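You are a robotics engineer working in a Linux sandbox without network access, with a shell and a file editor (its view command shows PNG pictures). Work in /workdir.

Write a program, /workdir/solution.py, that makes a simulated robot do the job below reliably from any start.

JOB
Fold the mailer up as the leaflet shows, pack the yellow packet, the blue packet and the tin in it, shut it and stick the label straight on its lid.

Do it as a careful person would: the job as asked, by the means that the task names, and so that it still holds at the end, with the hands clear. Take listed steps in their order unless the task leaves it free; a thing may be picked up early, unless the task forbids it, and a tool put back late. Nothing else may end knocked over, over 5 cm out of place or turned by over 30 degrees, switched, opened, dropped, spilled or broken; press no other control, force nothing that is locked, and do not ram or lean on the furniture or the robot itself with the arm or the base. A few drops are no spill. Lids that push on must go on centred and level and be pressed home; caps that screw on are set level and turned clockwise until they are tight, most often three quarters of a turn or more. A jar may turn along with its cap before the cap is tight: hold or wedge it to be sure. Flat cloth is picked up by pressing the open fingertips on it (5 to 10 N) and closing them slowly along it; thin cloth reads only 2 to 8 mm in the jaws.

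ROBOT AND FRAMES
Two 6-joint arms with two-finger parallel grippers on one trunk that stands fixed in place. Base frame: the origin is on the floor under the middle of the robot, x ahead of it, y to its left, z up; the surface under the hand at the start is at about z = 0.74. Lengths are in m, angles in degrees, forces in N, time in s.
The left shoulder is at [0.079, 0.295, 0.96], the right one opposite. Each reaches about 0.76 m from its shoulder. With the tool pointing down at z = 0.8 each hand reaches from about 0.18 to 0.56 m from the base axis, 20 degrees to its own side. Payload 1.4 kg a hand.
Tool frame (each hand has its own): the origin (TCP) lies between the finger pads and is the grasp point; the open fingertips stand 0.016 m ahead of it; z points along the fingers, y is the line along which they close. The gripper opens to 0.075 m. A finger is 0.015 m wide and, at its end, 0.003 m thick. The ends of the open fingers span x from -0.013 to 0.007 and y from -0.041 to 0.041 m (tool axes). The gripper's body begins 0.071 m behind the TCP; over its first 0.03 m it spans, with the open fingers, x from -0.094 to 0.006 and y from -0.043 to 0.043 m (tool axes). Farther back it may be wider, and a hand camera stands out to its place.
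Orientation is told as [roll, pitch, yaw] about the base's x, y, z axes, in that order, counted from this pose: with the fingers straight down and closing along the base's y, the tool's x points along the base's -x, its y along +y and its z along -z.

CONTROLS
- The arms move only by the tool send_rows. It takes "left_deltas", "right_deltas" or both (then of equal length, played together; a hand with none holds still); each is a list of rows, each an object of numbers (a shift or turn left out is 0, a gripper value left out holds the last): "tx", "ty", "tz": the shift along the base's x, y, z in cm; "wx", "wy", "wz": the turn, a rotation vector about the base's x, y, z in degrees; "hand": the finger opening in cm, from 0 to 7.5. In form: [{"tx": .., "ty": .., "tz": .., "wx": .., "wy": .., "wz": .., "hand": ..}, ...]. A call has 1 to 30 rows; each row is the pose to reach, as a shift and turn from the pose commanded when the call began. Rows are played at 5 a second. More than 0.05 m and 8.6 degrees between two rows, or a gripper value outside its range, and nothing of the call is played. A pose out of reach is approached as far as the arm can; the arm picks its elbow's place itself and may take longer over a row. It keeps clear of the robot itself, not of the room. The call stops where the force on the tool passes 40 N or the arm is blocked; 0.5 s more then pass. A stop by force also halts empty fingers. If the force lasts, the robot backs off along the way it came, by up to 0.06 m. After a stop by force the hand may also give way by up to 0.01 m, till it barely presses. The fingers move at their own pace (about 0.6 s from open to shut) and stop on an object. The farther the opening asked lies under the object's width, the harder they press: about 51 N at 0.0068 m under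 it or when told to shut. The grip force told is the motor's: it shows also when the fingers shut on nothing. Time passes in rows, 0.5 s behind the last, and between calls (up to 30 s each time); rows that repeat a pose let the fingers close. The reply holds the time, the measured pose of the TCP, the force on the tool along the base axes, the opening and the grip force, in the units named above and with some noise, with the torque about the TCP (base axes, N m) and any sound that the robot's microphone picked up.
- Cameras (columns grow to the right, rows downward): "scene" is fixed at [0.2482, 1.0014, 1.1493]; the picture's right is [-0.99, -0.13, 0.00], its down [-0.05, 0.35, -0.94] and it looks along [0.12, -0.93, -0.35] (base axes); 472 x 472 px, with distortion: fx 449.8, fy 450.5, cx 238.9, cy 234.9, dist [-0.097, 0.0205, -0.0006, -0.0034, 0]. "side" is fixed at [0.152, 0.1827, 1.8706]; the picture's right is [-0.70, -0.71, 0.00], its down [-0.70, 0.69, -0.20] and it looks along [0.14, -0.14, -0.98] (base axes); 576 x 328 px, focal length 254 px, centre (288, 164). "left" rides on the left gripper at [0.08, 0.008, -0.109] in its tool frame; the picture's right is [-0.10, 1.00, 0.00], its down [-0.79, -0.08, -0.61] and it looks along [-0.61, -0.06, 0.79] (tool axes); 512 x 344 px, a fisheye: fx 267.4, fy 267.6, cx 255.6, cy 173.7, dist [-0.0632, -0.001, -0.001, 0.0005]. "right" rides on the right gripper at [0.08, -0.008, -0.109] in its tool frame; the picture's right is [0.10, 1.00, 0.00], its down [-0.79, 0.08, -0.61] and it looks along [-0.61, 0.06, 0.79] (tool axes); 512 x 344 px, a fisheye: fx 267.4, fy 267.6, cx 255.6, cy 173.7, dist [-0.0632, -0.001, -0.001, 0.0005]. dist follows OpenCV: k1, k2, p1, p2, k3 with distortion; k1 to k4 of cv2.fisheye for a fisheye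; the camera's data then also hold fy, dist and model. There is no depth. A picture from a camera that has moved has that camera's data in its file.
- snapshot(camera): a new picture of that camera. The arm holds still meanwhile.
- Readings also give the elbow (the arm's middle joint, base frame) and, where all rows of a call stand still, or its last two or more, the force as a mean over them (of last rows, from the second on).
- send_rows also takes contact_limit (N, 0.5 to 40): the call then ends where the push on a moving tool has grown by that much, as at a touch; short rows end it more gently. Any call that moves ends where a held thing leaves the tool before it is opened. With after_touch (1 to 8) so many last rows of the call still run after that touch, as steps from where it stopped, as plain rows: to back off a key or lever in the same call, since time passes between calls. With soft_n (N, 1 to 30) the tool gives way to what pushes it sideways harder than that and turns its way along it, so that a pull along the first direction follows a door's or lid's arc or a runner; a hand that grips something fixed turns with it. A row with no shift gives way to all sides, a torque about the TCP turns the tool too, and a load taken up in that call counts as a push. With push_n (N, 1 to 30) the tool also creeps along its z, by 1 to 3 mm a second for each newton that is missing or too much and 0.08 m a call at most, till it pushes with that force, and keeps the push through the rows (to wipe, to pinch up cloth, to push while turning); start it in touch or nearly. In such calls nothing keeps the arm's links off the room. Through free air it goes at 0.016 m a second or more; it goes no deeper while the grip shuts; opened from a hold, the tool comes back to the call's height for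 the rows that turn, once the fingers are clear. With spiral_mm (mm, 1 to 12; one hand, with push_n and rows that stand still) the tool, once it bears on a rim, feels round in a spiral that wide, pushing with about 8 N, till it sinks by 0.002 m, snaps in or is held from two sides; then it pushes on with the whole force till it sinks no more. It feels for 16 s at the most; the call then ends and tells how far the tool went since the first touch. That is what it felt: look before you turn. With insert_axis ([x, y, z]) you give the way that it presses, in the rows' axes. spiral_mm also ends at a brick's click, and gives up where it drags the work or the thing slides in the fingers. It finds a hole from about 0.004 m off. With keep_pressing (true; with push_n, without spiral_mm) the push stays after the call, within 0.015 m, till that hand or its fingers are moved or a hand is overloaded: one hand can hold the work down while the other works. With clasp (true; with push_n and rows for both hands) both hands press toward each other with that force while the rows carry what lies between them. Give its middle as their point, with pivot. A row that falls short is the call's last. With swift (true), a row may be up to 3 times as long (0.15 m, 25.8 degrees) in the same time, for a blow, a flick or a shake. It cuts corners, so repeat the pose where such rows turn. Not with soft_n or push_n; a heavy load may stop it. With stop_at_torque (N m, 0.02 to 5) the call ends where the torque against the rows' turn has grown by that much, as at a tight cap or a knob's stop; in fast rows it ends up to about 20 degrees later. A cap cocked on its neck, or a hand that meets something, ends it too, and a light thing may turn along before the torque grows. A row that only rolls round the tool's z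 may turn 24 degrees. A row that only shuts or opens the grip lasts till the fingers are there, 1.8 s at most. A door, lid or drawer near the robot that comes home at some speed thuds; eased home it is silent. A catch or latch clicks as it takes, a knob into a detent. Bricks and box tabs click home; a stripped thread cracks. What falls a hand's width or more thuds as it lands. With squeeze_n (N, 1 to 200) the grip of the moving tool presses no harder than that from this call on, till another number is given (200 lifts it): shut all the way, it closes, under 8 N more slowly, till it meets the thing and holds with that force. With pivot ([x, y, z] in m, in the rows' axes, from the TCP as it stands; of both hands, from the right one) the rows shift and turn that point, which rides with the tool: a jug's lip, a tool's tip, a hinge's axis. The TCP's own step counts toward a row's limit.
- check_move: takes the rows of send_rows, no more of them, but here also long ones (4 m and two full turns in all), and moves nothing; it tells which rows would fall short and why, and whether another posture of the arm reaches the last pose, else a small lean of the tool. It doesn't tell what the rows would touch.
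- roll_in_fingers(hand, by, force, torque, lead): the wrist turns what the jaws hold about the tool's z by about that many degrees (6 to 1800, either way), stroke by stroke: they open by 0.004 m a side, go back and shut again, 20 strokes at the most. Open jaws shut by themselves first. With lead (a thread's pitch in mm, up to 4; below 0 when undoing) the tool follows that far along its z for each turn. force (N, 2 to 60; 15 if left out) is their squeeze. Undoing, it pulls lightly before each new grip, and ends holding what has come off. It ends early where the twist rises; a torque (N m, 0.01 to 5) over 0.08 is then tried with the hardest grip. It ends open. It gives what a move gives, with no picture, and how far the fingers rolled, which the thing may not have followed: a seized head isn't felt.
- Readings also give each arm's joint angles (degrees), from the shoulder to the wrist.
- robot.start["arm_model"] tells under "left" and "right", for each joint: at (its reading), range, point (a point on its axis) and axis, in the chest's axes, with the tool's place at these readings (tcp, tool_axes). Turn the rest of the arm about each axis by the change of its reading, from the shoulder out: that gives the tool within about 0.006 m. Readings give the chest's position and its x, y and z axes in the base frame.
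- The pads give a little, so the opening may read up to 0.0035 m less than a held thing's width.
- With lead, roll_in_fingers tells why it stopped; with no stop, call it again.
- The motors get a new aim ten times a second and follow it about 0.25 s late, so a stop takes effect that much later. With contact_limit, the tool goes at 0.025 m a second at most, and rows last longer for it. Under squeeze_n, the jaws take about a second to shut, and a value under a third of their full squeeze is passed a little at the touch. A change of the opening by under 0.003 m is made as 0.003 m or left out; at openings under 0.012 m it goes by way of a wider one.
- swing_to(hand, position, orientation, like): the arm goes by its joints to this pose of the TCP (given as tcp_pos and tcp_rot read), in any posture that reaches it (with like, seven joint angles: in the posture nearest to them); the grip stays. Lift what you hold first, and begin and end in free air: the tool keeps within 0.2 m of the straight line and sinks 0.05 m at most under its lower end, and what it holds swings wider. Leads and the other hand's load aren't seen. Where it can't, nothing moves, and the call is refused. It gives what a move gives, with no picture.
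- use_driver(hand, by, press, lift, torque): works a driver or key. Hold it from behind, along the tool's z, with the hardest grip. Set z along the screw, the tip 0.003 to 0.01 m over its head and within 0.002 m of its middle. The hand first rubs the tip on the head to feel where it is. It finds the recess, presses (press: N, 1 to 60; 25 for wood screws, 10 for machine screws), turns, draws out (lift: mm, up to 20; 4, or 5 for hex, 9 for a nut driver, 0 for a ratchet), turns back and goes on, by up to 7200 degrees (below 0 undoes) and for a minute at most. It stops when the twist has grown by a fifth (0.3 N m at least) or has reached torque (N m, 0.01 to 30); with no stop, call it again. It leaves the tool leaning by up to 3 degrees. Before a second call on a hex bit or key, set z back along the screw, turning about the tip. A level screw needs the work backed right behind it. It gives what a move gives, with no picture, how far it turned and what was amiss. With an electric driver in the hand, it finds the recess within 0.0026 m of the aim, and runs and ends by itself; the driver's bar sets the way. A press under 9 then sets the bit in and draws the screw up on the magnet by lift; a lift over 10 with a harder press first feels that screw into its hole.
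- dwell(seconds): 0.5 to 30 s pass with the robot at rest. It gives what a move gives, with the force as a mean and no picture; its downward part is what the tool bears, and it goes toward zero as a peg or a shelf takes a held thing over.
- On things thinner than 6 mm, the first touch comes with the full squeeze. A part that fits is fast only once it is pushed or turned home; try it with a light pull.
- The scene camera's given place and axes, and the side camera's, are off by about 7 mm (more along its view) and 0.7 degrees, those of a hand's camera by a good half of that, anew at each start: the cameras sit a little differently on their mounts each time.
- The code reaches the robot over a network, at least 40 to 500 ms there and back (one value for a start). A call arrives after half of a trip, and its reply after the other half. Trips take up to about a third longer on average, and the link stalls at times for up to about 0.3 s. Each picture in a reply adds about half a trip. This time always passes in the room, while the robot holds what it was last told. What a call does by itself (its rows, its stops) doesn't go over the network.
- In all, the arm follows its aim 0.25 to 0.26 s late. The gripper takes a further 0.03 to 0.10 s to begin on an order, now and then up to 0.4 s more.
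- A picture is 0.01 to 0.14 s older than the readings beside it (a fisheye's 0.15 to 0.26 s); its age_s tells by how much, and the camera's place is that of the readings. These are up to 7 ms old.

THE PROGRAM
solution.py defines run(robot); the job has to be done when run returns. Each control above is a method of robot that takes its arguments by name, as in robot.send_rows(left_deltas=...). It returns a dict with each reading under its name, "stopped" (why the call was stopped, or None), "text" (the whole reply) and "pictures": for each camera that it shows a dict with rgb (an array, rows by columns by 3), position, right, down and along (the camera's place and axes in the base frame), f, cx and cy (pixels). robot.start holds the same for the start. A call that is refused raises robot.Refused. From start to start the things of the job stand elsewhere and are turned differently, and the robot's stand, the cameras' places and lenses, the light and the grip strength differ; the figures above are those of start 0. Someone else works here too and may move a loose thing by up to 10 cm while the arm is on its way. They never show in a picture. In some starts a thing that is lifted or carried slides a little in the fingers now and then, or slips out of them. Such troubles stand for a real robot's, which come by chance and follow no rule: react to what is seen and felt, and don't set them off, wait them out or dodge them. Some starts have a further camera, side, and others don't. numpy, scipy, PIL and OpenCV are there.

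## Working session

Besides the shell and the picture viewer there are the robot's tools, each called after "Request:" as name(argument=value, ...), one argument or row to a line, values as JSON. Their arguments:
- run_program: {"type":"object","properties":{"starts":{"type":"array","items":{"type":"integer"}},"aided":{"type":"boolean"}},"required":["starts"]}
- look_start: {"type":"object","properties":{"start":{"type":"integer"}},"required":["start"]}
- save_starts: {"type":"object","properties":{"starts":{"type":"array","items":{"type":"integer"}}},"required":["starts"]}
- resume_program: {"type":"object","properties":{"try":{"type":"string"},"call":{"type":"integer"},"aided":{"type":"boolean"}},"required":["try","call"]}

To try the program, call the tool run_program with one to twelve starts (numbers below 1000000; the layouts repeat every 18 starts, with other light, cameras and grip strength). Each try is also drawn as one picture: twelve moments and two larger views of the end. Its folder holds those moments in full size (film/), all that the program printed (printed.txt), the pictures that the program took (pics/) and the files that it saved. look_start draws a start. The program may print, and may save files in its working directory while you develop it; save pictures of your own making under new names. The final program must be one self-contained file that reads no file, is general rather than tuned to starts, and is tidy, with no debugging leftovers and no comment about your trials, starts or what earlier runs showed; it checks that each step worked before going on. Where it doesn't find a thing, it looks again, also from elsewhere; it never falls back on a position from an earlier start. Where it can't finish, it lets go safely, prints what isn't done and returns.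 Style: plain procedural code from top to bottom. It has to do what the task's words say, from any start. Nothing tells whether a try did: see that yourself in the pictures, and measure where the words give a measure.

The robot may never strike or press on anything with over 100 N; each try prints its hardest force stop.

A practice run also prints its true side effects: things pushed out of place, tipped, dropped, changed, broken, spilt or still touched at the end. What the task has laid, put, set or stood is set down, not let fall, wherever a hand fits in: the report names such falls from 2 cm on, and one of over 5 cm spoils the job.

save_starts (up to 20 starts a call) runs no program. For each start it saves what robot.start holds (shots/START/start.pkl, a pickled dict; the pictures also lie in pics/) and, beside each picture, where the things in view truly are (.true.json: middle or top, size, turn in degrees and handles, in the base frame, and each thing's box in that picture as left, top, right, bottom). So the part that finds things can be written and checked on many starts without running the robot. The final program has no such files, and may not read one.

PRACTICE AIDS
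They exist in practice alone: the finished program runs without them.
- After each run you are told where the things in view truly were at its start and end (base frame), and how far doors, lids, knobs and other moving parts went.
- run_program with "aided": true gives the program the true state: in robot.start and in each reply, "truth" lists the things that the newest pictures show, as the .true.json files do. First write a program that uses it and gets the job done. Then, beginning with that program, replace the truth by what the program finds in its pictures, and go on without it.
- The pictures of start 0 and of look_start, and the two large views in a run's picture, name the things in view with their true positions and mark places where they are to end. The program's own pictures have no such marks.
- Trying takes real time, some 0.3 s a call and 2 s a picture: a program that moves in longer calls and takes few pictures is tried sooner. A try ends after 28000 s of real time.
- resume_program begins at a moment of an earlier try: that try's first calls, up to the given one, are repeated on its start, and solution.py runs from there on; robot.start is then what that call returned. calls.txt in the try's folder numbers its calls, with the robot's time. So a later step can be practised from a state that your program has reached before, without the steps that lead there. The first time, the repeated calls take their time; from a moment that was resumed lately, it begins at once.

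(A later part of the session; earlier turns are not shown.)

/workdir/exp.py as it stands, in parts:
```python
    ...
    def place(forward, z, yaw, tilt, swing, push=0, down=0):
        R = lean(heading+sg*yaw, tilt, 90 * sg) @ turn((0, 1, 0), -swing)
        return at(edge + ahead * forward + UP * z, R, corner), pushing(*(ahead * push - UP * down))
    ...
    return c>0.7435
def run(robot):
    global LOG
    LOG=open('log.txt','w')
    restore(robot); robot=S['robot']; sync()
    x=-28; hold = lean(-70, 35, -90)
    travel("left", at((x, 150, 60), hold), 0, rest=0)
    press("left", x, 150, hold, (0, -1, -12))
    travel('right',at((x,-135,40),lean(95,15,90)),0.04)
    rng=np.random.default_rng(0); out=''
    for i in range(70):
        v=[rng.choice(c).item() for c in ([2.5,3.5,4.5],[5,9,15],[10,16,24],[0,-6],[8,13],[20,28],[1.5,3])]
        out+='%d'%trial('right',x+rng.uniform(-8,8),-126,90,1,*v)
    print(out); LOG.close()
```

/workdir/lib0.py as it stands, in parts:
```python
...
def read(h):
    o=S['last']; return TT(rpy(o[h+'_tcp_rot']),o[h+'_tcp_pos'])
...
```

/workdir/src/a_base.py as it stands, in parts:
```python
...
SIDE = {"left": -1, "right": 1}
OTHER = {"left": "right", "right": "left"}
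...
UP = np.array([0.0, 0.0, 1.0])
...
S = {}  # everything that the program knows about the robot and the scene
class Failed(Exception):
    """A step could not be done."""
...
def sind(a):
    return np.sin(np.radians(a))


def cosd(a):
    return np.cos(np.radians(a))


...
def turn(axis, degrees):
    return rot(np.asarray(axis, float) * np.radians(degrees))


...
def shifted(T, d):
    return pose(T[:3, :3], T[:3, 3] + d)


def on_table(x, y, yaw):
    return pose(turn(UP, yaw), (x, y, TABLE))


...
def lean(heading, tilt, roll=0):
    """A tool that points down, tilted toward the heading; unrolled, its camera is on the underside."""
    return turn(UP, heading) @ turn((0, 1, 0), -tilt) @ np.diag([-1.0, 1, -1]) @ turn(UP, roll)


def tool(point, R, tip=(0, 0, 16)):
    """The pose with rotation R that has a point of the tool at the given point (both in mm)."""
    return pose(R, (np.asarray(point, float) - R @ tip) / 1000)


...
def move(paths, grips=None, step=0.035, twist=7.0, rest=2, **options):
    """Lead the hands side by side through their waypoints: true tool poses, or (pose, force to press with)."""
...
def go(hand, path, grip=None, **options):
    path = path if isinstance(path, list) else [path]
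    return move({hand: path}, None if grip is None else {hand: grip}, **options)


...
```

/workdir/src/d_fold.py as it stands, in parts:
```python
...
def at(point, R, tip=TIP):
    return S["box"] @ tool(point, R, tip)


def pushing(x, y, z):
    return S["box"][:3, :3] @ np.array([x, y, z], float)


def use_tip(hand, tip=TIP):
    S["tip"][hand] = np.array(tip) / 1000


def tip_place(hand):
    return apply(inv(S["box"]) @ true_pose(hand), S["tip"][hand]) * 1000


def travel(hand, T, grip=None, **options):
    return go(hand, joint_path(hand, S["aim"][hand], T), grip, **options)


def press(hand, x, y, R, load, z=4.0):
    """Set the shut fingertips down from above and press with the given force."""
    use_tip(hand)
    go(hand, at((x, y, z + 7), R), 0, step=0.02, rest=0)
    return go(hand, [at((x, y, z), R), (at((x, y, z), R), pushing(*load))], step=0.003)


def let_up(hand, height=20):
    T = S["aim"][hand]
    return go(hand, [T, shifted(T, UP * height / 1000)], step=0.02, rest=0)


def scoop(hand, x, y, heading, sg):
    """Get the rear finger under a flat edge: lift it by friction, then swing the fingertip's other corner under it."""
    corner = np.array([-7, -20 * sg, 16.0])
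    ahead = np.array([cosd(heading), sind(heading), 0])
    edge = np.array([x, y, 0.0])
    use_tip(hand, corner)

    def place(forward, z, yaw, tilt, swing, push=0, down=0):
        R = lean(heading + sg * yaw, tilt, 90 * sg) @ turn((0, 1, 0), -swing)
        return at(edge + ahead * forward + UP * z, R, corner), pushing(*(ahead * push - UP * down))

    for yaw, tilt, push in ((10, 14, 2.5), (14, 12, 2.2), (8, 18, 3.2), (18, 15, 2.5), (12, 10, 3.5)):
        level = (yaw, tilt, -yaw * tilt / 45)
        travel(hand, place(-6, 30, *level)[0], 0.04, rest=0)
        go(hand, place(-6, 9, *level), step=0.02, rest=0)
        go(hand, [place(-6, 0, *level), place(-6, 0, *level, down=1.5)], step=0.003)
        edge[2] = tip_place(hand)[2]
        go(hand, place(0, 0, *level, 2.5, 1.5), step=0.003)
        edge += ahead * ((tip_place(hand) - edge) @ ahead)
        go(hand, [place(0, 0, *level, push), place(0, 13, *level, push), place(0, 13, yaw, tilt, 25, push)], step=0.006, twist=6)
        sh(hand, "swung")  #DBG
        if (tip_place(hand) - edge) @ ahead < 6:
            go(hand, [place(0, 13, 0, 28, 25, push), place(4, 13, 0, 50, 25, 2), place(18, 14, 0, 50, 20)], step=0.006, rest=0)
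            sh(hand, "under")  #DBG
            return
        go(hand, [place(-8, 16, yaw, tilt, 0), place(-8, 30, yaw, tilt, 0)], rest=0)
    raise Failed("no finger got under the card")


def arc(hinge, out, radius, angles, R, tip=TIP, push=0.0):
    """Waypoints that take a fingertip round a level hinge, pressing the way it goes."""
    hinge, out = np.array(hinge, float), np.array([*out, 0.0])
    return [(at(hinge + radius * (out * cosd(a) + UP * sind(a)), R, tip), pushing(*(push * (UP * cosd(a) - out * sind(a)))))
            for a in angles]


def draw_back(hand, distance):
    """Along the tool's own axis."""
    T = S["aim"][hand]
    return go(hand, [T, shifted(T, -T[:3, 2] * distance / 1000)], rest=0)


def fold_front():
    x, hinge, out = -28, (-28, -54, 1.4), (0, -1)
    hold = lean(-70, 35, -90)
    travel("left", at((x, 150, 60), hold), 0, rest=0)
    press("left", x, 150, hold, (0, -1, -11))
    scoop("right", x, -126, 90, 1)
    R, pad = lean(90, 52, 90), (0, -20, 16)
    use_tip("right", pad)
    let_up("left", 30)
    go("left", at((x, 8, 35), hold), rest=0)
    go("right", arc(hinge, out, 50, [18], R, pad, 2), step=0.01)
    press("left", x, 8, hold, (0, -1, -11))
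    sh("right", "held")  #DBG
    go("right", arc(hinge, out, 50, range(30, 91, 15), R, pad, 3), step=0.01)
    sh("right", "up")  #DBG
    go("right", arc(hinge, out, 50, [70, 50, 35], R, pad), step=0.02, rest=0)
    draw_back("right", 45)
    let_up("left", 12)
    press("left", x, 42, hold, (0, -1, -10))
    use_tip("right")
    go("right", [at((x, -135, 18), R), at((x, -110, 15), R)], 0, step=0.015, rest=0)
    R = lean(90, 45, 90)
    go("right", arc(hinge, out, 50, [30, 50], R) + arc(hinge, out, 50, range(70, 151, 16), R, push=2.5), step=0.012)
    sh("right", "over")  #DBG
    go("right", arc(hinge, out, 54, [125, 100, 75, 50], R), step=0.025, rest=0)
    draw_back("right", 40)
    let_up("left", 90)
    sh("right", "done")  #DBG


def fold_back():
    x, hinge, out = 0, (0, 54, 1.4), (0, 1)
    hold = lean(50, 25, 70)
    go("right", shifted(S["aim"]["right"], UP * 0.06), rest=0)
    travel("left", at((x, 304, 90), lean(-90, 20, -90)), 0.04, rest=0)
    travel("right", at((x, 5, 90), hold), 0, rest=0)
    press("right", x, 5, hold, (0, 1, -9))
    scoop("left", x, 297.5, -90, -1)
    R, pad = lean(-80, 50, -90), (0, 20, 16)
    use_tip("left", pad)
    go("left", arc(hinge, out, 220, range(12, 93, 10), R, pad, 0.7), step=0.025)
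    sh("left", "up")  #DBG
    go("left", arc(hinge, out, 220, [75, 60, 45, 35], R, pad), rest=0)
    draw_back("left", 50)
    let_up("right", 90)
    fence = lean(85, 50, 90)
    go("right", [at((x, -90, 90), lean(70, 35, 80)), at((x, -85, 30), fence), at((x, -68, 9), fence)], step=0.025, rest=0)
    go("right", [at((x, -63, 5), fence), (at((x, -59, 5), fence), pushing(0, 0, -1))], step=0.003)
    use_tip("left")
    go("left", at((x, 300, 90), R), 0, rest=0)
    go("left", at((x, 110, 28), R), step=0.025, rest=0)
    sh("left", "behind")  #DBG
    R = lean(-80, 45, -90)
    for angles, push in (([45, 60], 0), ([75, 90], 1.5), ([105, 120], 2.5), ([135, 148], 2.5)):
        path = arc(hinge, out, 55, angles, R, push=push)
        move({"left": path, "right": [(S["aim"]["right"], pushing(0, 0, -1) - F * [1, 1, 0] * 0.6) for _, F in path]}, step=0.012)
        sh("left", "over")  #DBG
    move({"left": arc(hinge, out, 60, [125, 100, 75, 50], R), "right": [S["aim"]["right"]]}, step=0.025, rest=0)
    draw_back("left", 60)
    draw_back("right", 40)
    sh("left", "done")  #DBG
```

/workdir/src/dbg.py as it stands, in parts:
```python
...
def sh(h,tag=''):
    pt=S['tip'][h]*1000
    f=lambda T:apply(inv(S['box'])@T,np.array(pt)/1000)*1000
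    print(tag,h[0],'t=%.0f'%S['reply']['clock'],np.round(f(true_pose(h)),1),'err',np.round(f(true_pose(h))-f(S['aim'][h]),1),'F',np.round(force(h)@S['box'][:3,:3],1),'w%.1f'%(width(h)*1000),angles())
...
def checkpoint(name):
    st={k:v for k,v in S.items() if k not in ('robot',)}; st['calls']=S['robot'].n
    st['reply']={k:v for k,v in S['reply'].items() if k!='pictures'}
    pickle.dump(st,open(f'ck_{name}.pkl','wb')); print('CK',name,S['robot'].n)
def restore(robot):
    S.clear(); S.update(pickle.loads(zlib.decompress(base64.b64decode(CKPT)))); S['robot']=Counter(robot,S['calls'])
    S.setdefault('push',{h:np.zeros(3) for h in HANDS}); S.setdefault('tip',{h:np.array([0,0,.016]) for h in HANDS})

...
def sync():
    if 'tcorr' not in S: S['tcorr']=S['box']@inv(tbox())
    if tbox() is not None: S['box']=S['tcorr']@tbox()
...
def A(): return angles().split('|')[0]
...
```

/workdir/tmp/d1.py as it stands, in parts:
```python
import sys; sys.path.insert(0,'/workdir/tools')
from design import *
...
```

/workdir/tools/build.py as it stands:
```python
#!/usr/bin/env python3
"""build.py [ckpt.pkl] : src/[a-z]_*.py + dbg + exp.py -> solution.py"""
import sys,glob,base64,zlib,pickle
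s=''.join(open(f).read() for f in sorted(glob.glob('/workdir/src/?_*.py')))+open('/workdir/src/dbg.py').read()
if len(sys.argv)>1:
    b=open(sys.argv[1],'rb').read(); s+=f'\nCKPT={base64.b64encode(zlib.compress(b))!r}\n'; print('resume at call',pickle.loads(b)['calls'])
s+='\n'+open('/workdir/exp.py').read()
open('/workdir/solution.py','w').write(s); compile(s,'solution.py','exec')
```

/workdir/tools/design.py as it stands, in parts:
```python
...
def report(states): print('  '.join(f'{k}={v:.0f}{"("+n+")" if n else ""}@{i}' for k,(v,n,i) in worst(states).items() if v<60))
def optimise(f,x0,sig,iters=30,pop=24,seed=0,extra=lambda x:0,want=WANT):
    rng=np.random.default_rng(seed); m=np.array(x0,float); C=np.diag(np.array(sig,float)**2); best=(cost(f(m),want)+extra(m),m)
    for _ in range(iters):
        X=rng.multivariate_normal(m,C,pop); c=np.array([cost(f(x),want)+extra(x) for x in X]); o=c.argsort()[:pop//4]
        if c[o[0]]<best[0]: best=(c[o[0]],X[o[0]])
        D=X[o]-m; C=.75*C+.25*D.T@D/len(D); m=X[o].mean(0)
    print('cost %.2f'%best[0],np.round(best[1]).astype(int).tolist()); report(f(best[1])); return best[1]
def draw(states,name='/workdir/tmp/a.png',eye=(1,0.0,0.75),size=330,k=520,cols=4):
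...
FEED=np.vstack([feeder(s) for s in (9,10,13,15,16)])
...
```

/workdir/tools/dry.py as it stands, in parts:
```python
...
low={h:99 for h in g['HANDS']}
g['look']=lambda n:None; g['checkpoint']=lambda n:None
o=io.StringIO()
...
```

```bash
cd /workdir
python3 - <<'E'
s=open('/workdir/src/d_fold.py').read()
a=s.index('    for yaw, tilt, push in'); b=s.index('def arc(')
new='''    for yaw, tilt, push in ((9, 16, 3.5), (6, 12, 4.2), (13, 20, 3.5), (9, 10, 3.2)):
        level = (yaw, tilt, -5 - yaw * tilt / 57)
        travel(hand, place(-6, 30, *level)[0], 0.04, rest=0)
        go(hand, place(-6, 8, *level), step=0.02, rest=0)
        go(hand, [place(-6, 0, *level), place(-6, 0, *level, down=1.5)], step=0.003)
        edge[2] = tip_place(hand)[2]
        go(hand, place(0, 0, *level, push, 1.5), step=0.003)
        edge += ahead * ((tip_place(hand) - edge) @ ahead)
        go(hand, [place(0, 0, *level, push), place(0, 12, *level, push)], step=0.006)
        go(hand, place(0, 12, yaw, tilt, 22, push), twist=6)
        sh(hand, "swung")  #DBG
        if (tip_place(hand) - edge) @ ahead < 5:
            go(hand, [place(0, 12, 0, 30, 22, push), place(4, 12, 0, 50, 22, 2), place(18, 14, 0, 50, 20)], step=0.006, rest=0)
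            return
        go(hand, [place(-8, 16, yaw, tilt, 0), place(-8, 30, yaw, tilt, 0)], rest=0)
    raise Failed("no finger got under the card")


'''
s=s[:a]+new+s[b:]
a=s.index('def fold_back')
s=s[:a]+'''def fold_back():
    x, hinge, out = 0, (0, 54, 1.4), (0, 1)
    hold = lean(50, 25, 70)
    go("right", shifted(S["aim"]["right"], UP * 0.06), rest=0)
    travel("left", at((x, 304, 90), lean(-90, 20, -90)), 0.04, rest=0)
    travel("right", at((x, 5, 90), hold), 0, rest=0)
    press("right", x, 5, hold, (0, 1, -10))
    scoop("left", x, 297.5, -90, -1)
    R, pad = lean(-80, 50, -90), (0, 20, 16)
    use_tip("left", pad)
    go("left", arc(hinge, out, 220, range(15, 106, 10), R, pad, 0.7), step=0.03)
    sh("left", "up")  #DBG
    go("left", arc(hinge, out, 220, [90, 75, 60], R, pad) + arc(hinge, out, 275, [55], R, pad))
    sh("left", "off")  #DBG
    let_up("right", 90)
    fence = lean(85, 50, 90)
    go("right", [at((x, -90, 90), lean(70, 35, 80)), at((x, -85, 30), fence), at((x, -68, 9), fence)], step=0.025, rest=0)
    go("right", [at((x, -63, 5), fence), (at((x, -59, 5), fence), pushing(0, 0, -1))], step=0.003)
    sh("right", "fence")  #DBG
    use_tip("left")
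    R = lean(-80, 60, -90)
    go("left", [at((x, 290, 170), R), at((x, 260, 70), R), at((x, 170, 28), R)], 0, rest=0)
    go("left", at((x, 105, 24), R), step=0.02)
    sh("left", "behind")  #DBG
    for angles, push in (([45, 60], 0), ([75, 90], 1.5), ([105, 120], 2.5), ([135, 148], 2.5)):
        path = []
        for a in angles:
            T = arc(hinge, out, 55, [a], lean(-80, np.interp(a, [50, 100], [60, 45]), -90))[0][0]
            dip = max(30, a - 90)
            path.append((T, pushing(0, -push * cosd(dip), -push * sind(dip))))
        move({"left": path, "right": [(S["aim"]["right"], pushing(0, 0, -1) - F * [1, 1, 0] * 0.6) for _, F in path]}, step=0.012)
        sh("left", "over")  #DBG
    R = lean(-80, 45, -90)
    move({"left": arc(hinge, out, 60, [125, 100, 75, 55], R), "right": [S["aim"]["right"]]}, step=0.025, rest=0)
    draw_back("left", 60)
    draw_back("right", 40)
    sh("left", "done")  #DBG
'''
open('/workdir/src/d_fold.py','w').write(s)
open('/workdir/exp.py','w').write('''def run(robot):
    restore(robot); robot=S['robot']
    fold_front(); sync(); checkpoint('front')
    fold_back(); sync(); checkpoint('back')
''')
E
python3 tools/build.py runs/025_start5/ck_cal.pkl && python3 tools/dry.py; cat > tmp/d2.py <<'E'
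import sys; sys.path.insert(0,'/workdir/tools')
from design import *
B=on_table(.397,0,6)
for bw,a in((85,92),(98,105),(103,110)):
  for hold in (lean(50,25,70),lean(40,30,60),lean(30,35,60)):
    report([(B,{'front':81,'back':bw,'lid':9,'tuck':4},{'left':(B@tool((0,54+220*cosd(a),220*sind(a)),lean(-80,50,-90),(0,20,16)),40),'right':(B@tool((0,5,3),hold),0)},{'right':{'base':1},'left':{'tuck':3}})])
E
python3 tmp/d2.py
```

```text
resume at call 43
limits: 0 [] [] {'left': 28, 'right': 25}
l card=34(lid)@0  l joint=49(q5)@0  r card=-9(front)@0  r table=42@0
l card=34(lid)@0  l joint=49(q5)@0  r card=-11(front)@0  r table=38@0
l card=34(lid)@0  l joint=49(q5)@0  r card=-14(front)@0  r table=35@0  r joint=53(q3)@0
l card=36(lid)@0  l joint=53(q5)@0  r card=-9(front)@0  r table=42@0  hands=22@0
l card=36(lid)@0  l joint=53(q5)@0  r card=-11(front)@0  r table=38@0  hands=37@0
l card=36(lid)@0  l joint=53(q5)@0  r card=-14(front)@0  r table=35@0  r joint=53(q3)@0  hands=49@0
l card=36(lid)@0  l joint=55(q5)@0  r card=-9(front)@0  r table=42@0  hands=6@0
l card=36(lid)@0  l joint=55(q5)@0  r card=-11(front)@0  r table=38@0  hands=26@0
l card=36(lid)@0  l joint=55(q5)@0  r card=-14(front)@0  r table=35@0  r joint=53(q3)@0  hands=37@0
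```

```bash
cd /workdir && cat > tmp/d2.py <<'E'
import sys; sys.path.insert(0,'/workdir/tools')
from design import *
def f(x):
    X,Y,h,t,r,LX,lh,lt=x; out=[]
    for B in (on_table(.37,0.04,5),on_table(.44,0.08,5)):
      for bw,a in((97,105),):
        out.append((B,{'front':81,'back':bw,'lid':9,'tuck':4},{'left':(B@tool((LX,54+220*cosd(a),220*sind(a)),lean(lh,lt,-90),(0,20,16)),40),'right':(B@tool((X,Y,3),lean(h,t,r)),0)},{'right':{'base':1},'left':{'tuck':3}}))
    return out
optimise(f,[-10,15,30,30,60,20,-80,52],[15,5,20,8,25,10,10,4],iters=20,pop=20,extra=lambda x:(x[0]/60)**2+(x[5]/60)**2+(max(0,x[3]-35)/5)**2+((x[7]-52)/8)**2)
E
python3 tmp/d2.py
```

```text
cost 0.25 [-7, 4, 24, 30, 27, 14, -77, 52]
l card=36(lid)@0  l joint=45(q5)@1  r card=7(lid)@0  r table=41@0  r joint=53(far)@1  hands=32@0
```

```bash
cd /workdir && python3 - <<'E'
s=open('/workdir/src/d_fold.py').read()
s=s.replace('''    x, hinge, out = 0, (0, 54, 1.4), (0, 1)
    hold = lean(50, 25, 70)''','''    x, hinge, out = 12, (12, 54, 1.4), (0, 1)
    hold = lean(24, 30, 27)''').replace('''at((x, 5, 90), hold), 0, rest=0)
    press("right", x, 5, hold''','''at((-7, 7, 90), hold), 0, rest=0)
    press("right", -7, 7, hold''').replace("R, pad = lean(-80, 50, -90), (0, 20, 16)","R, pad = lean(-77, 52, -90), (0, 20, 16)")
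open('/workdir/src/d_fold.py','w').write(s)
E
python3 tools/build.py runs/025_start5/ck_cal.pkl && python3 tools/dry.py
```

```text
resume at call 43
limits: 0 [] [] {'left': 28, 'right': 25}
```

Request:
resume_program(
  try="025_start5",
  call=43,
  aided=true,
)

```text
start 5: the program ran to its end; ended at 255 s after 59 calls; force stops 0; side effects: refill flap is still touched; picture: runs/033_start5/film.png
truly, at the start (base frame, m): mailer middle [0.397, -0.002, 0.741], turned 6.0 degrees; packet middle [0.563, 0.312, 0.748], turned 127.0 degrees; mailer inside top [0.397, 0.002, 0.743], turned 6.0 degrees; packet middle [0.331, 0.41, 0.748], turned 55.0 degrees; tin middle [0.487, 0.504, 0.748], turned 121.0 degrees; label middle [0.266, -0.317, 0.815], turned -97.0 degrees; label feeder middle [0.304, -0.322, 0.777], turned -97.0 degrees; mailer tuck flap middle [0.369, 0.261, 0.741], turned to -0.0 degrees (shut 90.0, open 0.0); mailer left lid wing middle [0.272, 0.164, 0.741], turned to 0.0 degrees (shut 90.0, open 0.0); mailer lid middle [0.378, 0.176, 0.741], turned to -0.0 degrees (shut 90.0, open 0.0); mailer left back ear middle [0.277, 0.074, 0.741], turned to 0.0 degrees (shut 90.0, open 0.0); mailer back wall middle [0.388, 0.088, 0.741], turned to -0.0 degrees (shut 90.0, open 0.0); mailer right lid wing middle [0.484, 0.187, 0.741], turned to 0.0 degrees (shut 90.0, open 0.0); mailer right back ear middle [0.499, 0.098, 0.741], turned to 0.0 degrees (shut 90.0, open 0.0); mailer left outer wall middle [0.27, -0.016, 0.741], turned to -0.0 degrees (shut 90.0, open 0.0); mailer left front ear middle [0.296, -0.103, 0.741], turned to -0.0 degrees (shut 90.0, open 0.0)
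truly, at the end (base frame, m): mailer middle [0.407, 0.011, 0.752], turned 11.0 degrees; packet middle [0.563, 0.312, 0.748], turned 127.0 degrees; mailer inside top [0.406, 0.015, 0.754], turned 11.0 degrees; packet middle [0.331, 0.41, 0.748], turned 55.0 degrees; tin middle [0.487, 0.504, 0.748], turned 121.0 degrees; label middle [0.266, -0.317, 0.815], turned -97.0 degrees; mailer lid middle [0.383, 0.134, 0.865], turned to -0.1 degrees (shut 90.0, open 0.0); mailer front wall middle [0.421, -0.059, 0.773], turned to 69.3 degrees (shut 90.0, open 0.0); mailer back wall middle [0.393, 0.084, 0.792], turned to 44.4 degrees (shut 90.0, open 0.0); mailer tuck flap middle [0.373, 0.182, 0.934], turned to 0.6 degrees (shut 90.0, open 0.0); mailer right lid wing middle [0.487, 0.154, 0.864], turned to -0.1 degrees (shut 90.0, open 0.0); mailer right front ear middle [0.53, -0.038, 0.772], turned to -0.7 degrees (shut 90.0, open 0.0); mailer left front ear middle [0.311, -0.081, 0.771], turned to -0.7 degrees (shut 90.0, open 0.0); mailer left lid wing middle [0.278, 0.113, 0.864], turned to 0.1 degrees (shut 90.0, open 0.0); mailer right back ear middle [0.502, 0.104, 0.791], turned to 0.0 degrees (shut 90.0, open 0.0); mailer left back ear middle [0.283, 0.061, 0.79], turned to 0.1 degrees (shut 90.0, open 0.0)
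truly, parts that move: mailer tuck flap turns from 90 (shut) to 0 (open) degrees: -0 at the start, -6.6 to 1 on the way, 0.6 at the end; mailer left lid wing turns from 90 (shut) to 0 (open) degrees: 0 at the start, 0 to 0.1 on the way, 0.1 at the end; mailer lid turns from 90 (shut) to 0 (open) degrees: -0 at the start, -0.5 to 6.5 on the way, -0.1 at the end; mailer left back ear turns from 90 (shut) to 0 (open) degrees: 0 at the start, 0 to 0.1 on the way, 0.1 at the end; mailer back wall turns from 90 (shut) to 0 (open) degrees: -0 at the start, -0.1 to 92.9 on the way, 44.4 at the end; mailer right lid wing turns from 90 (shut) to 0 (open) degrees: 0 at the start, -0.1 to 0 on the way, -0.1 at the end; mailer right back ear turns from 90 (shut) to 0 (open) degrees: 0 at the start, 0 to 0 on the way, 0 at the end; mailer left outer wall turns from 90 (shut) to 0 (open) degrees: -0 at the start, -0.1 to 0.3 on the way, -0 at the end
swung r t=143 [ -26.3 -109.8   16.5] err [ 1.7 15.5  4.4] F [ 1.9  0.2 -1.1] w40.0  | [0.397, -0.002, 0.742] 6.0 t0
swung r t=156 [ -27.8 -124.9   11.8] err [ 0.2  0.  -0.2] F [ 1.5 -3.3 -1.5] w40.3 lid=1 bw=2 | [0.397, -0.002, 0.746] 6.0 t3
held r t=169 [-28.5 -99.7  20.1] err [-0.5  1.9  3.2] F [-0.3 -0.3 -2.4] w40.3 fw=22 | [0.407, 0.013, 0.742] 8.0 t0
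up r t=172 [-29.  -60.6  44.7] err [-1.  -6.6 -6.7] F [ 0.4 -4.8 -0.2] w40.3 fw=64 | [0.407, 0.013, 0.741] 7.0 t0
over r t=188 [-26.7 -19.2  24.1] err [ 1.3 -8.5 -2.3] F [-0.6 -4.8  4.8] w0.0 fw=135 lfe=-1 rfe=-1 | [0.407, 0.013, 0.741] 8.0 t0
done r t=194 [ -29.  -118.7   69.8] err [-1.  -1.8 -1.3] F [ 0.2  0.3 -0.8] w0.0 fw=70 lfe=-1 rfe=-1 | [0.408, 0.013, 0.741] 8.0 t0
CK front 76
swung l t=217 [ 13.5 299.3  15.6] err [1.5 0.1 2.2] F [ 1.8  3.  -0.7] w40.3 tf=1 fw=70 bw=2 lid=2 lfe=-1 rfe=-1 | [0.408, 0.013, 0.741] 8.0 t0
up l t=225 [ 25.2  26.3 210.6] err [13.2 29.2 -3.3] F [-2.6 14.   4.2] w40.4 tf=-7 bw=93 fw=69 lid=6 lfe=-1 | [0.415, 0.007, 0.741] 8.0 t0
off l t=228 [ 10.5 214.4 227.9] err [-1.5  2.6  1.2] F [-1.3 -1.  -0.6] w40.0 fw=69 bw=39 tf=1 lfe=-1 rfe=-1 | [0.415, 0.007, 0.741] 8.0 t0
fence r t=236 [  8.6 -61.6   1.2] err [-3.4 -2.6 -3.8] F [-1.3 -1.2  2.6] w0.0 fw=54 lfe=-1 rfe=-1 tf=1 bw=38 | [0.404, 0.038, 0.741] 15.0 t0
behind l t=241 [ 14.2 108.5  26.1] err [2.2 3.5 2.1] F [-0.   0.6  0.6] w0.0 fw=58 bw=43 lid=1 rfe=-1 lfe=-1 tf=1 | [0.404, 0.006, 0.743] 13.0 t1
over l t=243 [12.3 84.6 49. ] err [0.3 3.1 0. ] F [-0.5  0.5 -0.7] w0.0 fw=61 bw=52 lid=1 rfe=-1 lfe=-1 | [0.404, 0.006, 0.746] 13.0 t3
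over l t=245 [12.3 58.  54.9] err [ 0.3  4.  -1.5] F [-0.9  2.6  0.3] w0.0 bw=64 fw=70 rfe=-1 lfe=-1 | [0.405, 0.005, 0.755] 13.0 t12
over l t=247 [11.  34.3 44.2] err [-1.   7.8 -4.8] F [-1.2  3.5  1.2] w0.0 fw=85 bw=45 rfe=-1 lfe=-1 | [0.407, 0.001, 0.768] 12.0 t27
over l t=250 [12.  39.1 10.2] err [ -0.   31.8 -20.3] F [-0.5 11.   3.2] w0.0 fw=76 bw=67 rfe=-1 lfe=-1 | [0.407, 0.003, 0.753] 11.0 t11
done l t=255 [  3.9 132.8  91.3] err [-0.7  2.6 -1.7] F [ 1.9  0.4 -0.1] w0.0 fw=69 bw=44 tf=1 rfe=-1 lfe=-1 | [0.407, 0.011, 0.752] 11.0 t11
CK back 102
```

```bash
cd /workdir
python3 - <<'E'
s=open('/workdir/src/d_fold.py').read()
a=s.index('def fold_front')
s=s[:a]+'''def fold_front():
    x, hinge, out = -28, (-28, -54, 1.4), (0, -1)
    hold = lean(-70, 35, -90)
    travel("left", at((x, 150, 60), hold), 0, rest=0)
    press("left", x, 150, hold, (0, -1, -11))
    scoop("right", x, -126, 90, 1)
    R, pad = lean(90, 55, 90), (0, -20, 16)
    use_tip("right", pad)
    go("right", at((x, -105, 10), R, pad), step=0.006)
    let_up("left", 30)
    go("left", at((x, 5, 32), hold), rest=0)
    go("left", at((x, 5, 14), hold), step=0.008, rest=0)
    move({"left": [at((x, 5, 4), hold), (at((x, 5, 4), hold), pushing(0, -1.5, -12))],
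          "right": [(at((x, -105, 10), R, pad), pushing(0, 0.5, 2))]}, step=0.003, rest=0)
    sh("right", "held")  #DBG
    go("right", arc(hinge, out, 52, range(30, 91, 15), R, pad, 3), step=0.012)
    sh("right", "up")  #DBG
    go("right", arc(hinge, out, 52, [70, 50, 35], R, pad), step=0.02, rest=0)
    draw_back("right", 45)
    let_up("left", 12)
    press("left", x, 42, hold, (0, -1, -10))
    sync()  #DBG
    use_tip("right")
    x, hinge = -10, (-10, -54, 1.4)
    go("right", [at((x, -135, 18), R), at((x, -110, 15), R)], 0, step=0.015, rest=0)
    R = lean(90, 48, 90)
    go("right", arc(hinge, out, 52, [30, 50], R) + arc(hinge, out, 52, range(70, 151, 20), R, push=2.5), step=0.015, rest=0)
    go("right", (S["aim"]["right"], pushing(0, 1.5, -6.5)))
    sh("right", "over")  #DBG
    let_up("left", 90)
    sh("right", "done")  #DBG


def fold_back():
    x, hinge, out = 0, (0, 54, 1.4), (0, 1)
    travel("left", at((x, 304, 90), lean(-90, 20, -90)), 0.04, rest=0)
    scoop("left", x, 297.5, -90, -1)
    R, pad = lean(-77, 52, -90), (0, 20, 16)
    use_tip("left", pad)
    go("left", arc(hinge, out, 220, range(12, 113, 10), R, pad, 0.7), step=0.03)
    sh("left", "up")  #DBG
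    go("left", arc(hinge, out, 220, [97, 82, 67], R, pad) + arc(hinge, out, 275, [60], R, pad))
    sh("left", "off")  #DBG
    sync()  #DBG
    use_tip("left")
    R = lean(-80, 60, -90)
    go("left", [at((x, 270, 180), R), at((x, 240, 70), R), at((x, 170, 28), R)], 0, rest=0)
    go("left", at((x, 105, 26), R), step=0.02)
    sh("left", "behind")  #DBG
    pin = [(S["aim"]["right"], S["push"]["right"])]
    for a, push, y, z, tilt, load in ((55, 0, 0, 0, 0, 0), (75, 1, 0, 0, 0, 0), (95, 2.5, 0, 0, 0, 0), (110, 2.5, -13, 28, 58, (2, -4)), (125, 2.5, -16, 27, 62, (2, -3)),
                                  (132, 2.5, -45, 27, 62, (1.5, -1)), (140, 3, -58, 22, 64, (0.5, 0)), (154, 4, -95, 24, 64, (0, 0))):
        T = arc(hinge, out, 55, [a], lean(-80, np.interp(a, [50, 110], [60, 42]), -90))[0][0]
        dip = min(a - 75, 85)
        pin = [(at((-10, y, z), lean(90, tilt, 90)), pushing(0, *load))] if tilt else pin
        move({"left": [(T, pushing(0, -push * cosd(dip), -push * sind(dip)))], "right": pin}, step=0.012)
        sh("left", "over")  #DBG
    R = lean(-80, 45, -90)
    go("left", arc(hinge, out, 58, [140, 120, 100, 80, 60], R), step=0.015, rest=0)
    draw_back("left", 60)
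    draw_back("right", 40)
    sh("left", "done")  #DBG
'''
s=s.replace('''        go(hand, place(0, 12, yaw, tilt, 22, push), twist=6)''','''        sh(hand, "lifted")  #DBG
        go(hand, place(0, 12, yaw, tilt, 22, push), twist=4)''')
open('/workdir/src/d_fold.py','w').write(s)
E
python3 tools/build.py runs/025_start5/ck_cal.pkl && sed -i "s/^g\['look'\]=lambda n:None;/g['look']=lambda n:None; g['sync']=lambda:None;/" tools/dry.py && python3 tools/dry.py
```

```text
resume at call 43
limits: 0 [] [] {'left': 28, 'right': 23}
```

Request:
resume_program(
  try="025_start5",
  call=43,
  aided=true,
)

```text
start 5: the program ran to its end; ended at 232 s after 48 calls; force stops 0; side effects: none; picture: runs/034_start5/film.png
truly, at the start (base frame, m): mailer middle [0.397, -0.002, 0.741], turned 6.0 degrees; packet middle [0.563, 0.312, 0.748], turned 127.0 degrees; mailer inside top [0.397, 0.002, 0.743], turned 6.0 degrees; packet middle [0.331, 0.41, 0.748], turned 55.0 degrees; tin middle [0.487, 0.504, 0.748], turned 121.0 degrees; label middle [0.266, -0.317, 0.815], turned -97.0 degrees; label feeder middle [0.304, -0.322, 0.777], turned -97.0 degrees; mailer tuck flap middle [0.369, 0.261, 0.741], turned to -0.0 degrees (shut 90.0, open 0.0); mailer left lid wing middle [0.272, 0.164, 0.741], turned to 0.0 degrees (shut 90.0, open 0.0); mailer lid middle [0.378, 0.176, 0.741], turned to -0.0 degrees (shut 90.0, open 0.0); mailer left back ear middle [0.277, 0.074, 0.741], turned to 0.0 degrees (shut 90.0, open 0.0); mailer back wall middle [0.388, 0.088, 0.741], turned to -0.0 degrees (shut 90.0, open 0.0); mailer right lid wing middle [0.484, 0.187, 0.741], turned to 0.0 degrees (shut 90.0, open 0.0); mailer right back ear middle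 [0.499, 0.098, 0.741], turned to 0.0 degrees (shut 90.0, open 0.0); mailer left outer wall middle [0.27, -0.016, 0.741], turned to -0.0 degrees (shut 90.0, open 0.0); mailer left front ear middle [0.296, -0.103, 0.741], turned to -0.0 degrees (shut 90.0, open 0.0)
truly, at the end (base frame, m): mailer middle [0.405, -0.027, 0.741], turned 7.0 degrees; packet middle [0.563, 0.312, 0.748], turned 127.0 degrees; mailer inside top [0.404, -0.023, 0.743], turned 7.0 degrees; packet middle [0.331, 0.41, 0.748], turned 55.0 degrees; tin middle [0.487, 0.504, 0.748], turned 121.0 degrees; label middle [0.266, -0.317, 0.815], turned -97.0 degrees; mailer front wall middle [0.412, -0.085, 0.777], turned to 83.9 degrees (shut 90.0, open 0.0); mailer lid middle [0.394, 0.056, 0.863], turned to 0.6 degrees (shut 90.0, open 0.0); mailer left front ear middle [0.301, -0.099, 0.776], turned to -1.1 degrees (shut 90.0, open 0.0); mailer tuck flap middle [0.392, 0.075, 0.946], turned to 1.2 degrees (shut 90.0, open 0.0); mailer back wall middle [0.397, 0.035, 0.777], turned to 75.8 degrees (shut 90.0, open 0.0); mailer left lid wing middle [0.289, 0.043, 0.863], turned to 0.1 degrees (shut 90.0, open 0.0); mailer right front ear middle [0.522, -0.071, 0.776], turned to -1.1 degrees (shut 90.0, open 0.0); mailer right lid wing middle [0.5, 0.069, 0.863], turned to 0.0 degrees (shut 90.0, open 0.0); mailer left back ear middle [0.286, 0.021, 0.775], turned to -1.0 degrees (shut 90.0, open 0.0); mailer left outer wall middle [0.278, -0.043, 0.742], turned to 0.0 degrees (shut 90.0, open 0.0)
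truly, parts that move: mailer tuck flap turns from 90 (shut) to 0 (open) degrees: -0 at the start, -0 to 3.8 on the way, 1.2 at the end; mailer left lid wing turns from 90 (shut) to 0 (open) degrees: 0 at the start, 0 to 0.1 on the way, 0.1 at the end; mailer lid turns from 90 (shut) to 0 (open) degrees: -0 at the start, -0 to 9.3 on the way, 0.6 at the end; mailer left back ear turns from 90 (shut) to 0 (open) degrees: 0 at the start, -5.1 to 0.1 on the way, -1 at the end; mailer back wall turns from 90 (shut) to 0 (open) degrees: -0 at the start, -0 to 138.5 on the way, 75.8 at the end; mailer right lid wing turns from 90 (shut) to 0 (open) degrees: 0 at the start, 0 to 0.1 on the way, 0 at the end; mailer right back ear turns from 90 (shut) to 0 (open) degrees: 0 at the start, -5.1 to 0.1 on the way, -1 at the end; mailer left outer wall turns from 90 (shut) to 0 (open) degrees: -0 at the start, -0.2 to 0.3 on the way, 0 at the end
5 bw=1 lid=1 | [0.399, -0.002, 0.743] 7.0 t1
up r t=160 [-28.  -57.6  48.4] err [-0.  -3.6 -5. ] F [ 1.4 -4.2 -0.1] w40.2 fw=85 | [0.399, -0.001, 0.741] 7.0 t0
over r t=177 [-10.  -18.9  29. ] err [  0.  -10.    1.6] F [-1.7 -4.7  9.9] w0.0 fw=140 lfe=-11 rfe=-11 | [0.399, -0.002, 0.741] 7.0 t0
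done r t=180 [-10.2 -15.6  28.9] err [-0.2 -6.6  1.5] F [-1.5 -3.3  7.4] w0.0 fw=141 lfe=-10 rfe=-10 | [0.399, 0.002, 0.741] 7.0 t0
CK front 68
lifted l t=192 [ -1.3 300.   12.6] err [-1.3  0.1 -0.8] F [-0.4  3.6 -1.3] w40.3 fw=142 lfe=-10 lid=2 rfe=-10 bw=1 | [0.399, 0.002, 0.741] 7.0 t0
swung l t=195 [  1.  300.2  12.7] err [ 1.   0.4 -0.7] F [ 1.6  3.4 -1.2] w40.3 fw=142 lfe=-11 lid=2 rfe=-11 bw=1 | [0.399, 0.002, 0.741] 7.0 t0
up l t=203 [ -0.6 -28.6 205.7] err [-0.6 -0.2  0.4] F [-1.7  1.7  0.1] w40.0 fw=141 tf=4 bw=106 lid=9 lfe=-11 rfe=-11 | [0.399, 0.003, 0.741] 6.0 t0
off l t=206 [ -1.8 191.4 238.3] err [-1.8 -0.1 -1.3] F [-0.8 -0.5 -0.8] w40.0 fw=141 lfe=-11 tf=1 bw=46 rfe=-11 | [0.399, 0.004, 0.741] 6.0 t0
behind l t=212 [ -0.1 104.   24.5] err [-0.1 -1.  -1.5] F [0.1 0.6 1.2] w0.0 fw=141 bw=46 lid=1 lfe=-11 rfe=-11 | [0.399, 0.004, 0.741] 6.0 t0
over l t=214 [-0.9 87.9 42.1] err [-0.9  2.3 -4.4] F [ 0.6  0.6 -1.6] w0.0 fw=141 bw=56 lid=1 lfe=-11 rfe=-11 | [0.399, 0.004, 0.741] 6.0 t0
over l t=215 [-0.9 68.9 50.6] err [-0.9  0.6 -3.9] F [-0.6  2.1 -2.1] w0.0 fw=142 bw=78 lid=1 lfe=-11 rfe=-11 | [0.399, 0.004, 0.741] 6.0 t0
over l t=217 [-0.9 53.2 52.5] err [-0.9  3.9 -3.7] F [ 0.1  2.6 -1.2] w0.0 fw=142 bw=96 lid=1 lfe=-11 rfe=-11 | [0.399, 0.004, 0.741] 6.0 t0
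over l t=219 [-1.  39.6 49.2] err [-1.   4.4 -3.9] F [-1.7  3.4  1.7] w0.0 fw=142 bw=111 lid=1 lfe=-11 rfe=-11 | [0.399, 0.004, 0.741] 6.0 t0
over l t=220 [-0.9 27.7 42.2] err [-0.9  5.3 -4.2] F [-1.6  3.8  1.8] w0.0 fw=141 bw=127 lid=1 lfe=-10 rfe=-10 | [0.399, 0.004, 0.741] 6.0 t0
over l t=222 [-0.7 20.1 39. ] err [-0.7  2.9 -3.3] F [-1.1  2.6  1.8] w0.0 fw=118 bw=134 lid=1 lfe=-1 tf=1 rfe=-1 | [0.4, 0.002, 0.741] 6.0 t0
over l t=224 [-0.2 14.7 37.4] err [-0.2  2.9  0.6] F [-0.8  3.4  4.8] w0.0 bw=136 fw=100 lid=1 lfe=-1 lbe=-2 rbe=-2 rfe=-1 tf=1 | [0.401, -0.002, 0.741] 6.0 t0
over l t=226 [ 3.5  1.9 33.9] err [ 3.5 -2.6  8.4] F [-1.5  2.6  7.3] w0.0 bw=138 fw=84 lid=1 lfe=-1 tf=1 lbe=-5 rbe=-5 rfe=-1 | [0.406, -0.015, 0.741] 6.0 t0
done l t=232 [-10.6 126.5  94.4] err [-3.2  1.7  0.3] F [-0.6 -0.6 -1.2] w0.0 fw=84 lid=1 lfe=-1 tf=1 bw=76 rfe=-1 lbe=-1 | [0.405, -0.027, 0.741] 7.0 t0
CK back 91
```

```bash
cd /workdir
cat > tmp/d3.py <<'E'
import sys; sys.path.insert(0,'/workdir/tools')
from design import *
def side(hand,part):
  sg=SIDE[hand]; ho=OTHER[hand]; h0=90+90*sg; n=lambda s:f'{hand} {s}'
  def f(x):
    xc,yc,yaw,HX,Hl,Yp,lam,t1,dh,e1h,e1t,e1r,e2h,e2t,e2r=x
    B=on_table(xc/1000,yc/1000,yaw); A={'front':86,'back':76}; out=[]
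    H=tool((-sg*HX,-54-3,50),lean(h0+180,Hl,0),(0,0,0))
    def st(R,p,tip=(0,0,16),w=0,a={},touch={},B=B): out.append((B,{**A,**a},{hand:(B@tool(p,R,tip),w),ho:(B@H,3)},{ho:{'front':3},hand:touch},FEED))
    if 'e' in part:
      for al,ea in((-22,0),(70,65),(145,135)):
        st(lean(h0+sg*e1h,e1t,sg*e1r),(sg*(87.3+38*cosd(al)),-56+38*sind(al),16),a={n('front ear'):ea},touch={n('front ear'):1,n('outer'):1,'base':1})
        st(lean(h0+sg*e2h,e2t,sg*e2r),(sg*(87.3+38*cosd(al)),58-38*sind(al),16),a={n('back ear'):ea,n('front ear'):80},touch={n('back ear'):1,n('outer'):1,'base':1})
    if 's' in part:
      A.update({n('front ear'):90,n('back ear'):90}); tc={n('inner'):2,n('top'):2,n('outer'):2,n('front ear'):2,n('back ear'):2}
      R=lambda t,l=0,d=0:turn((1,0,0),l)@lean(h0+sg*d,t,90*sg)
      st(R(t1,0,dh),(sg*255,Yp,14),touch={n('inner'):3})
      for th in (25,60): st(R(t1,0,dh),(sg*(90.7+128*cosd(th+7)),Yp,128*sind(th+7)),a={n('outer'):th,n('top'):7,n('inner'):7},touch=tc)
      for psi,t,l,w,r in((15,40,.3,55,50),(50,24,.6,55,48),(90,8,1,56,48),(135,0,1,40,42),(180,0,1,9,40)):
        st(R(t,lam*l),(sg*(86-r*sind(psi)-3*(psi>100)),Yp,75+r*cosd(psi)+2),(0,sg*w/2,16),w,{n('outer'):90,n('top'):psi/2,n('inner'):psi/2},tc)
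    return out
  return f
if __name__=='__main__':
  hand=sys.argv[1]; sg=SIDE[hand]
  ex=lambda x:(max(0,400-x[0])/10)**2+(max(0,x[3]-60)/10)**2+(max(0,abs(x[5]+18)-14)/5)**2+(max(0,44-x[7])/4)**2+(x[8]/50)**2+(max(0,abs(x[6])-25)/5)**2+(max(0,x[4]-40)/5)**2
  x=np.array([400,150 if sg>0 else 100,-85,40,25,-20,15,48,-10,-20,35,60,20,35,0.]); s=np.array([5,25,12,10,8,6,8,4,10,0,0,0,0,0,0.])+.01
  x=optimise(side(hand,'s'),x,s,iters=14,pop=16,extra=ex)
  s=np.array([0]*9+[20,8,40,20,8,40])+.01
  x=optimise(side(hand,'e'),x,s,iters=14,pop=16)
  draw(side(hand,'es')(x),f'/workdir/tmp/{hand}.png',eye=(-1,0.1*sg,1.1),cols=5,size=280,k=440)
E
(python3 tmp/d3.py right & python3 tmp/d3.py left > tmp/l.txt; wait; cat tmp/l.txt)
```

```text
cost 1.25 [408, 173, -76, 32, 41, -22, 19, 45, -9, -20, 35, 60, 20, 35, 0]
r card=5(right inner)@7  r table=38@0  r joint=27(far)@6  r extra=3@0  l card=21(left front ear)@0  l joint=35(q3)@0  hands=21@5
cost 3.46 [408, 173, -76, 32, 41, -22, 19, 45, -9, -14, 50, 102, -8, 43, -33]
r card=-4(right wing)@1  r table=19@0  r joint=29(q6)@1  r extra=25@0  l card=21(left front ear)@0  l joint=35(q3)@0  hands=46@5
cost 0.11 [403, 116, -83, 52, 34, -26, 7, 57, -1, -20, 35, 60, 20, 35, 0]
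l card=10(left top)@7  l table=20@0  l joint=22(q4)@0  r card=10(right front ear)@0  r extra=48@0  hands=29@5
cost 1.69 [403, 116, -83, 52, 34, -26, 7, 57, -1, -18, 55, 88, -36, 47, 98]
l card=2(left front ear)@5  l table=25@0  l plate=30@0  l joint=31(q3)@0  r card=10(right front ear)@0  r extra=48@0  hands=40@5
```

View /workdir/tmp/left.png

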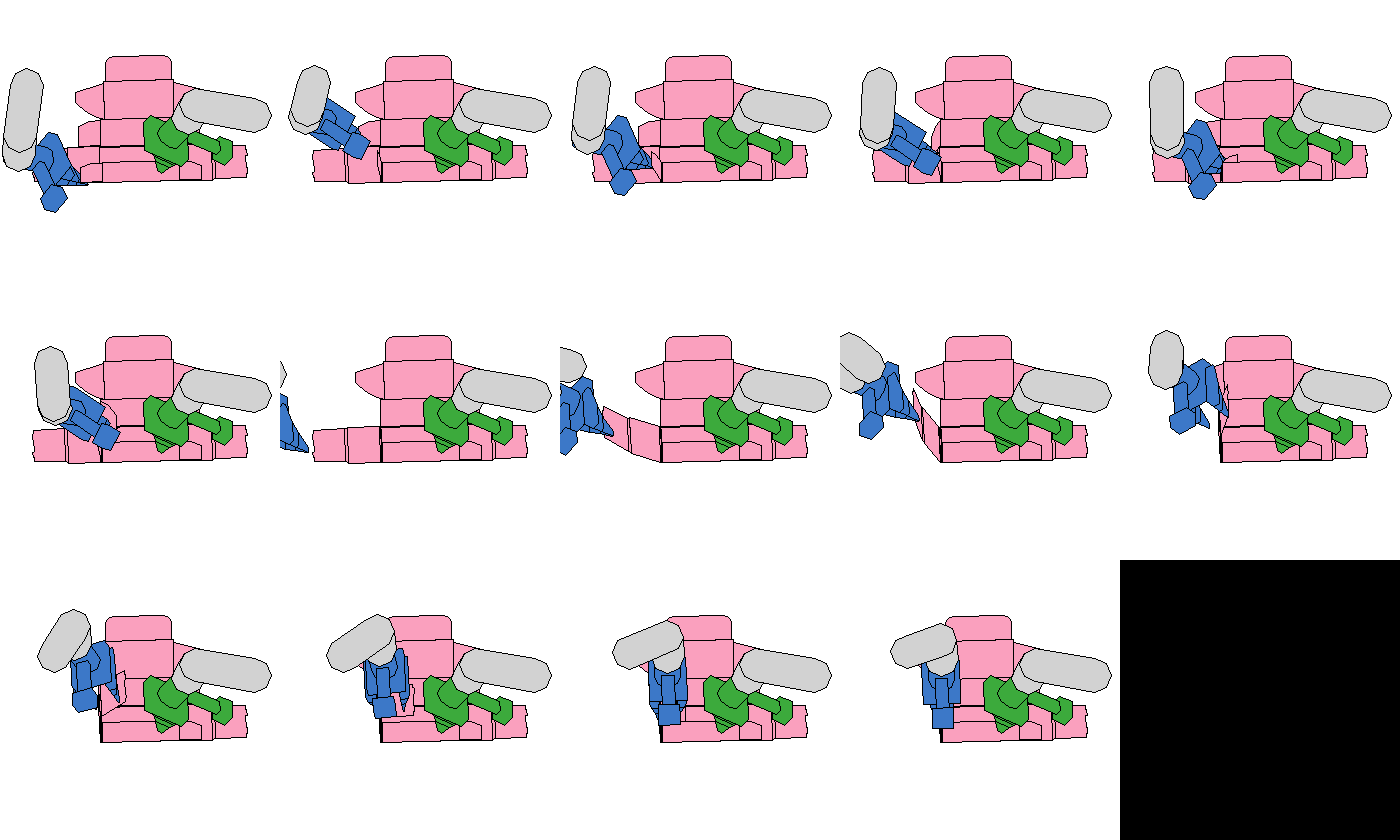

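```bash
cd /workdir && cat > tmp/d4.py <<'E'
import sys; sys.path.insert(0,'/workdir/tools')
from design import *
def ear(which):
  s=-1 if which=='front' else 1
  def f(x):
    h1,h2,t1,t2,r=x; out=[]
    for hand,B in (('right',on_table(.405,.16,-82)),('left',on_table(.405,.11,-88))):
      sg=SIDE[hand]; ho=OTHER[hand]; h0=90+90*sg; n=lambda s:f'{hand} {s}'
      H=B@tool((-sg*45,-57,50),lean(h0+180,38,0),(0,0,0))
      for al,ea,u in((-22,0,0),(70,62,.5),(152,140,1)):
        R=lean(h0+sg*(h1+(h2-h1)*u),t1+(t2-t1)*u,sg*r)
        A={'front':86,'back':76,n(which+' ear'):ea}
        if which=='back': A[n('front ear')]=80
        out.append((B,A,{hand:(B@tool((sg*(87.3+40*cosd(al)),s*(57-40*sind(al)),16),R),0),ho:(H,3)},{ho:{'front':3},hand:{n(which+' ear'):1,n('outer'):1,'base':1}},FEED))
    return out
  return f
w=sys.argv[1]
for r in (-90,0,90):
    optimise(ear(w),[-20,0,45,45,r] if w=='front' else [25,0,50,50,r],[20,20,8,8,20],iters=12,pop=16)
E
(python3 tmp/d4.py front & python3 tmp/d4.py back > tmp/l.txt; wait; echo; cat tmp/l.txt)
```

```text
cost 7.20 [-31, -24, 51, 62, -60]
r card=-7(front)@2  r table=8@2  r plate=53@0  r joint=34(q4)@2  r extra=0@0  l card=-6(front)@5  l table=8@5  l plate=31@5  l joint=6(q3)@3  hands=41@5
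cost 1.02 [-25, -3, 52, 55, 82]
r card=2(right front ear)@2  r table=25@2  r joint=43(q5)@2  r extra=25@0  l card=4(left back ear)@5  l table=25@5  l plate=39@3  l joint=32(q3)@3
cost 0.44 [-67, -6, 20, 62, 82]
r card=6(front)@2  r table=14@2  r joint=23(q6)@0  r extra=41@3  l card=6(left front ear)@5  l table=14@5  l joint=24(q3)@3

cost 3.20 [-11, -10, 51, 51, -28]
r card=-0(right back ear)@0  r table=12@0  r joint=46(q6)@0  r extra=40@1  l card=-0(left back ear)@3  l table=12@3  l joint=10(q6)@3  hands=56@2
cost 3.03 [-25, -10, 56, 35, -40]
r card=3(right front ear)@1  r table=5@0  r joint=39(q6)@2  r extra=36@0  l card=3(left front ear)@4  l table=5@3  l joint=14(q6)@4  hands=40@2
cost 0.43 [-1, -33, 51, 64, 86]
r card=7(right wing)@2  r table=11@2  r joint=16(far)@0  r extra=34@0  l card=7(left wing)@5  l table=11@5  l joint=31(q5)@4
```

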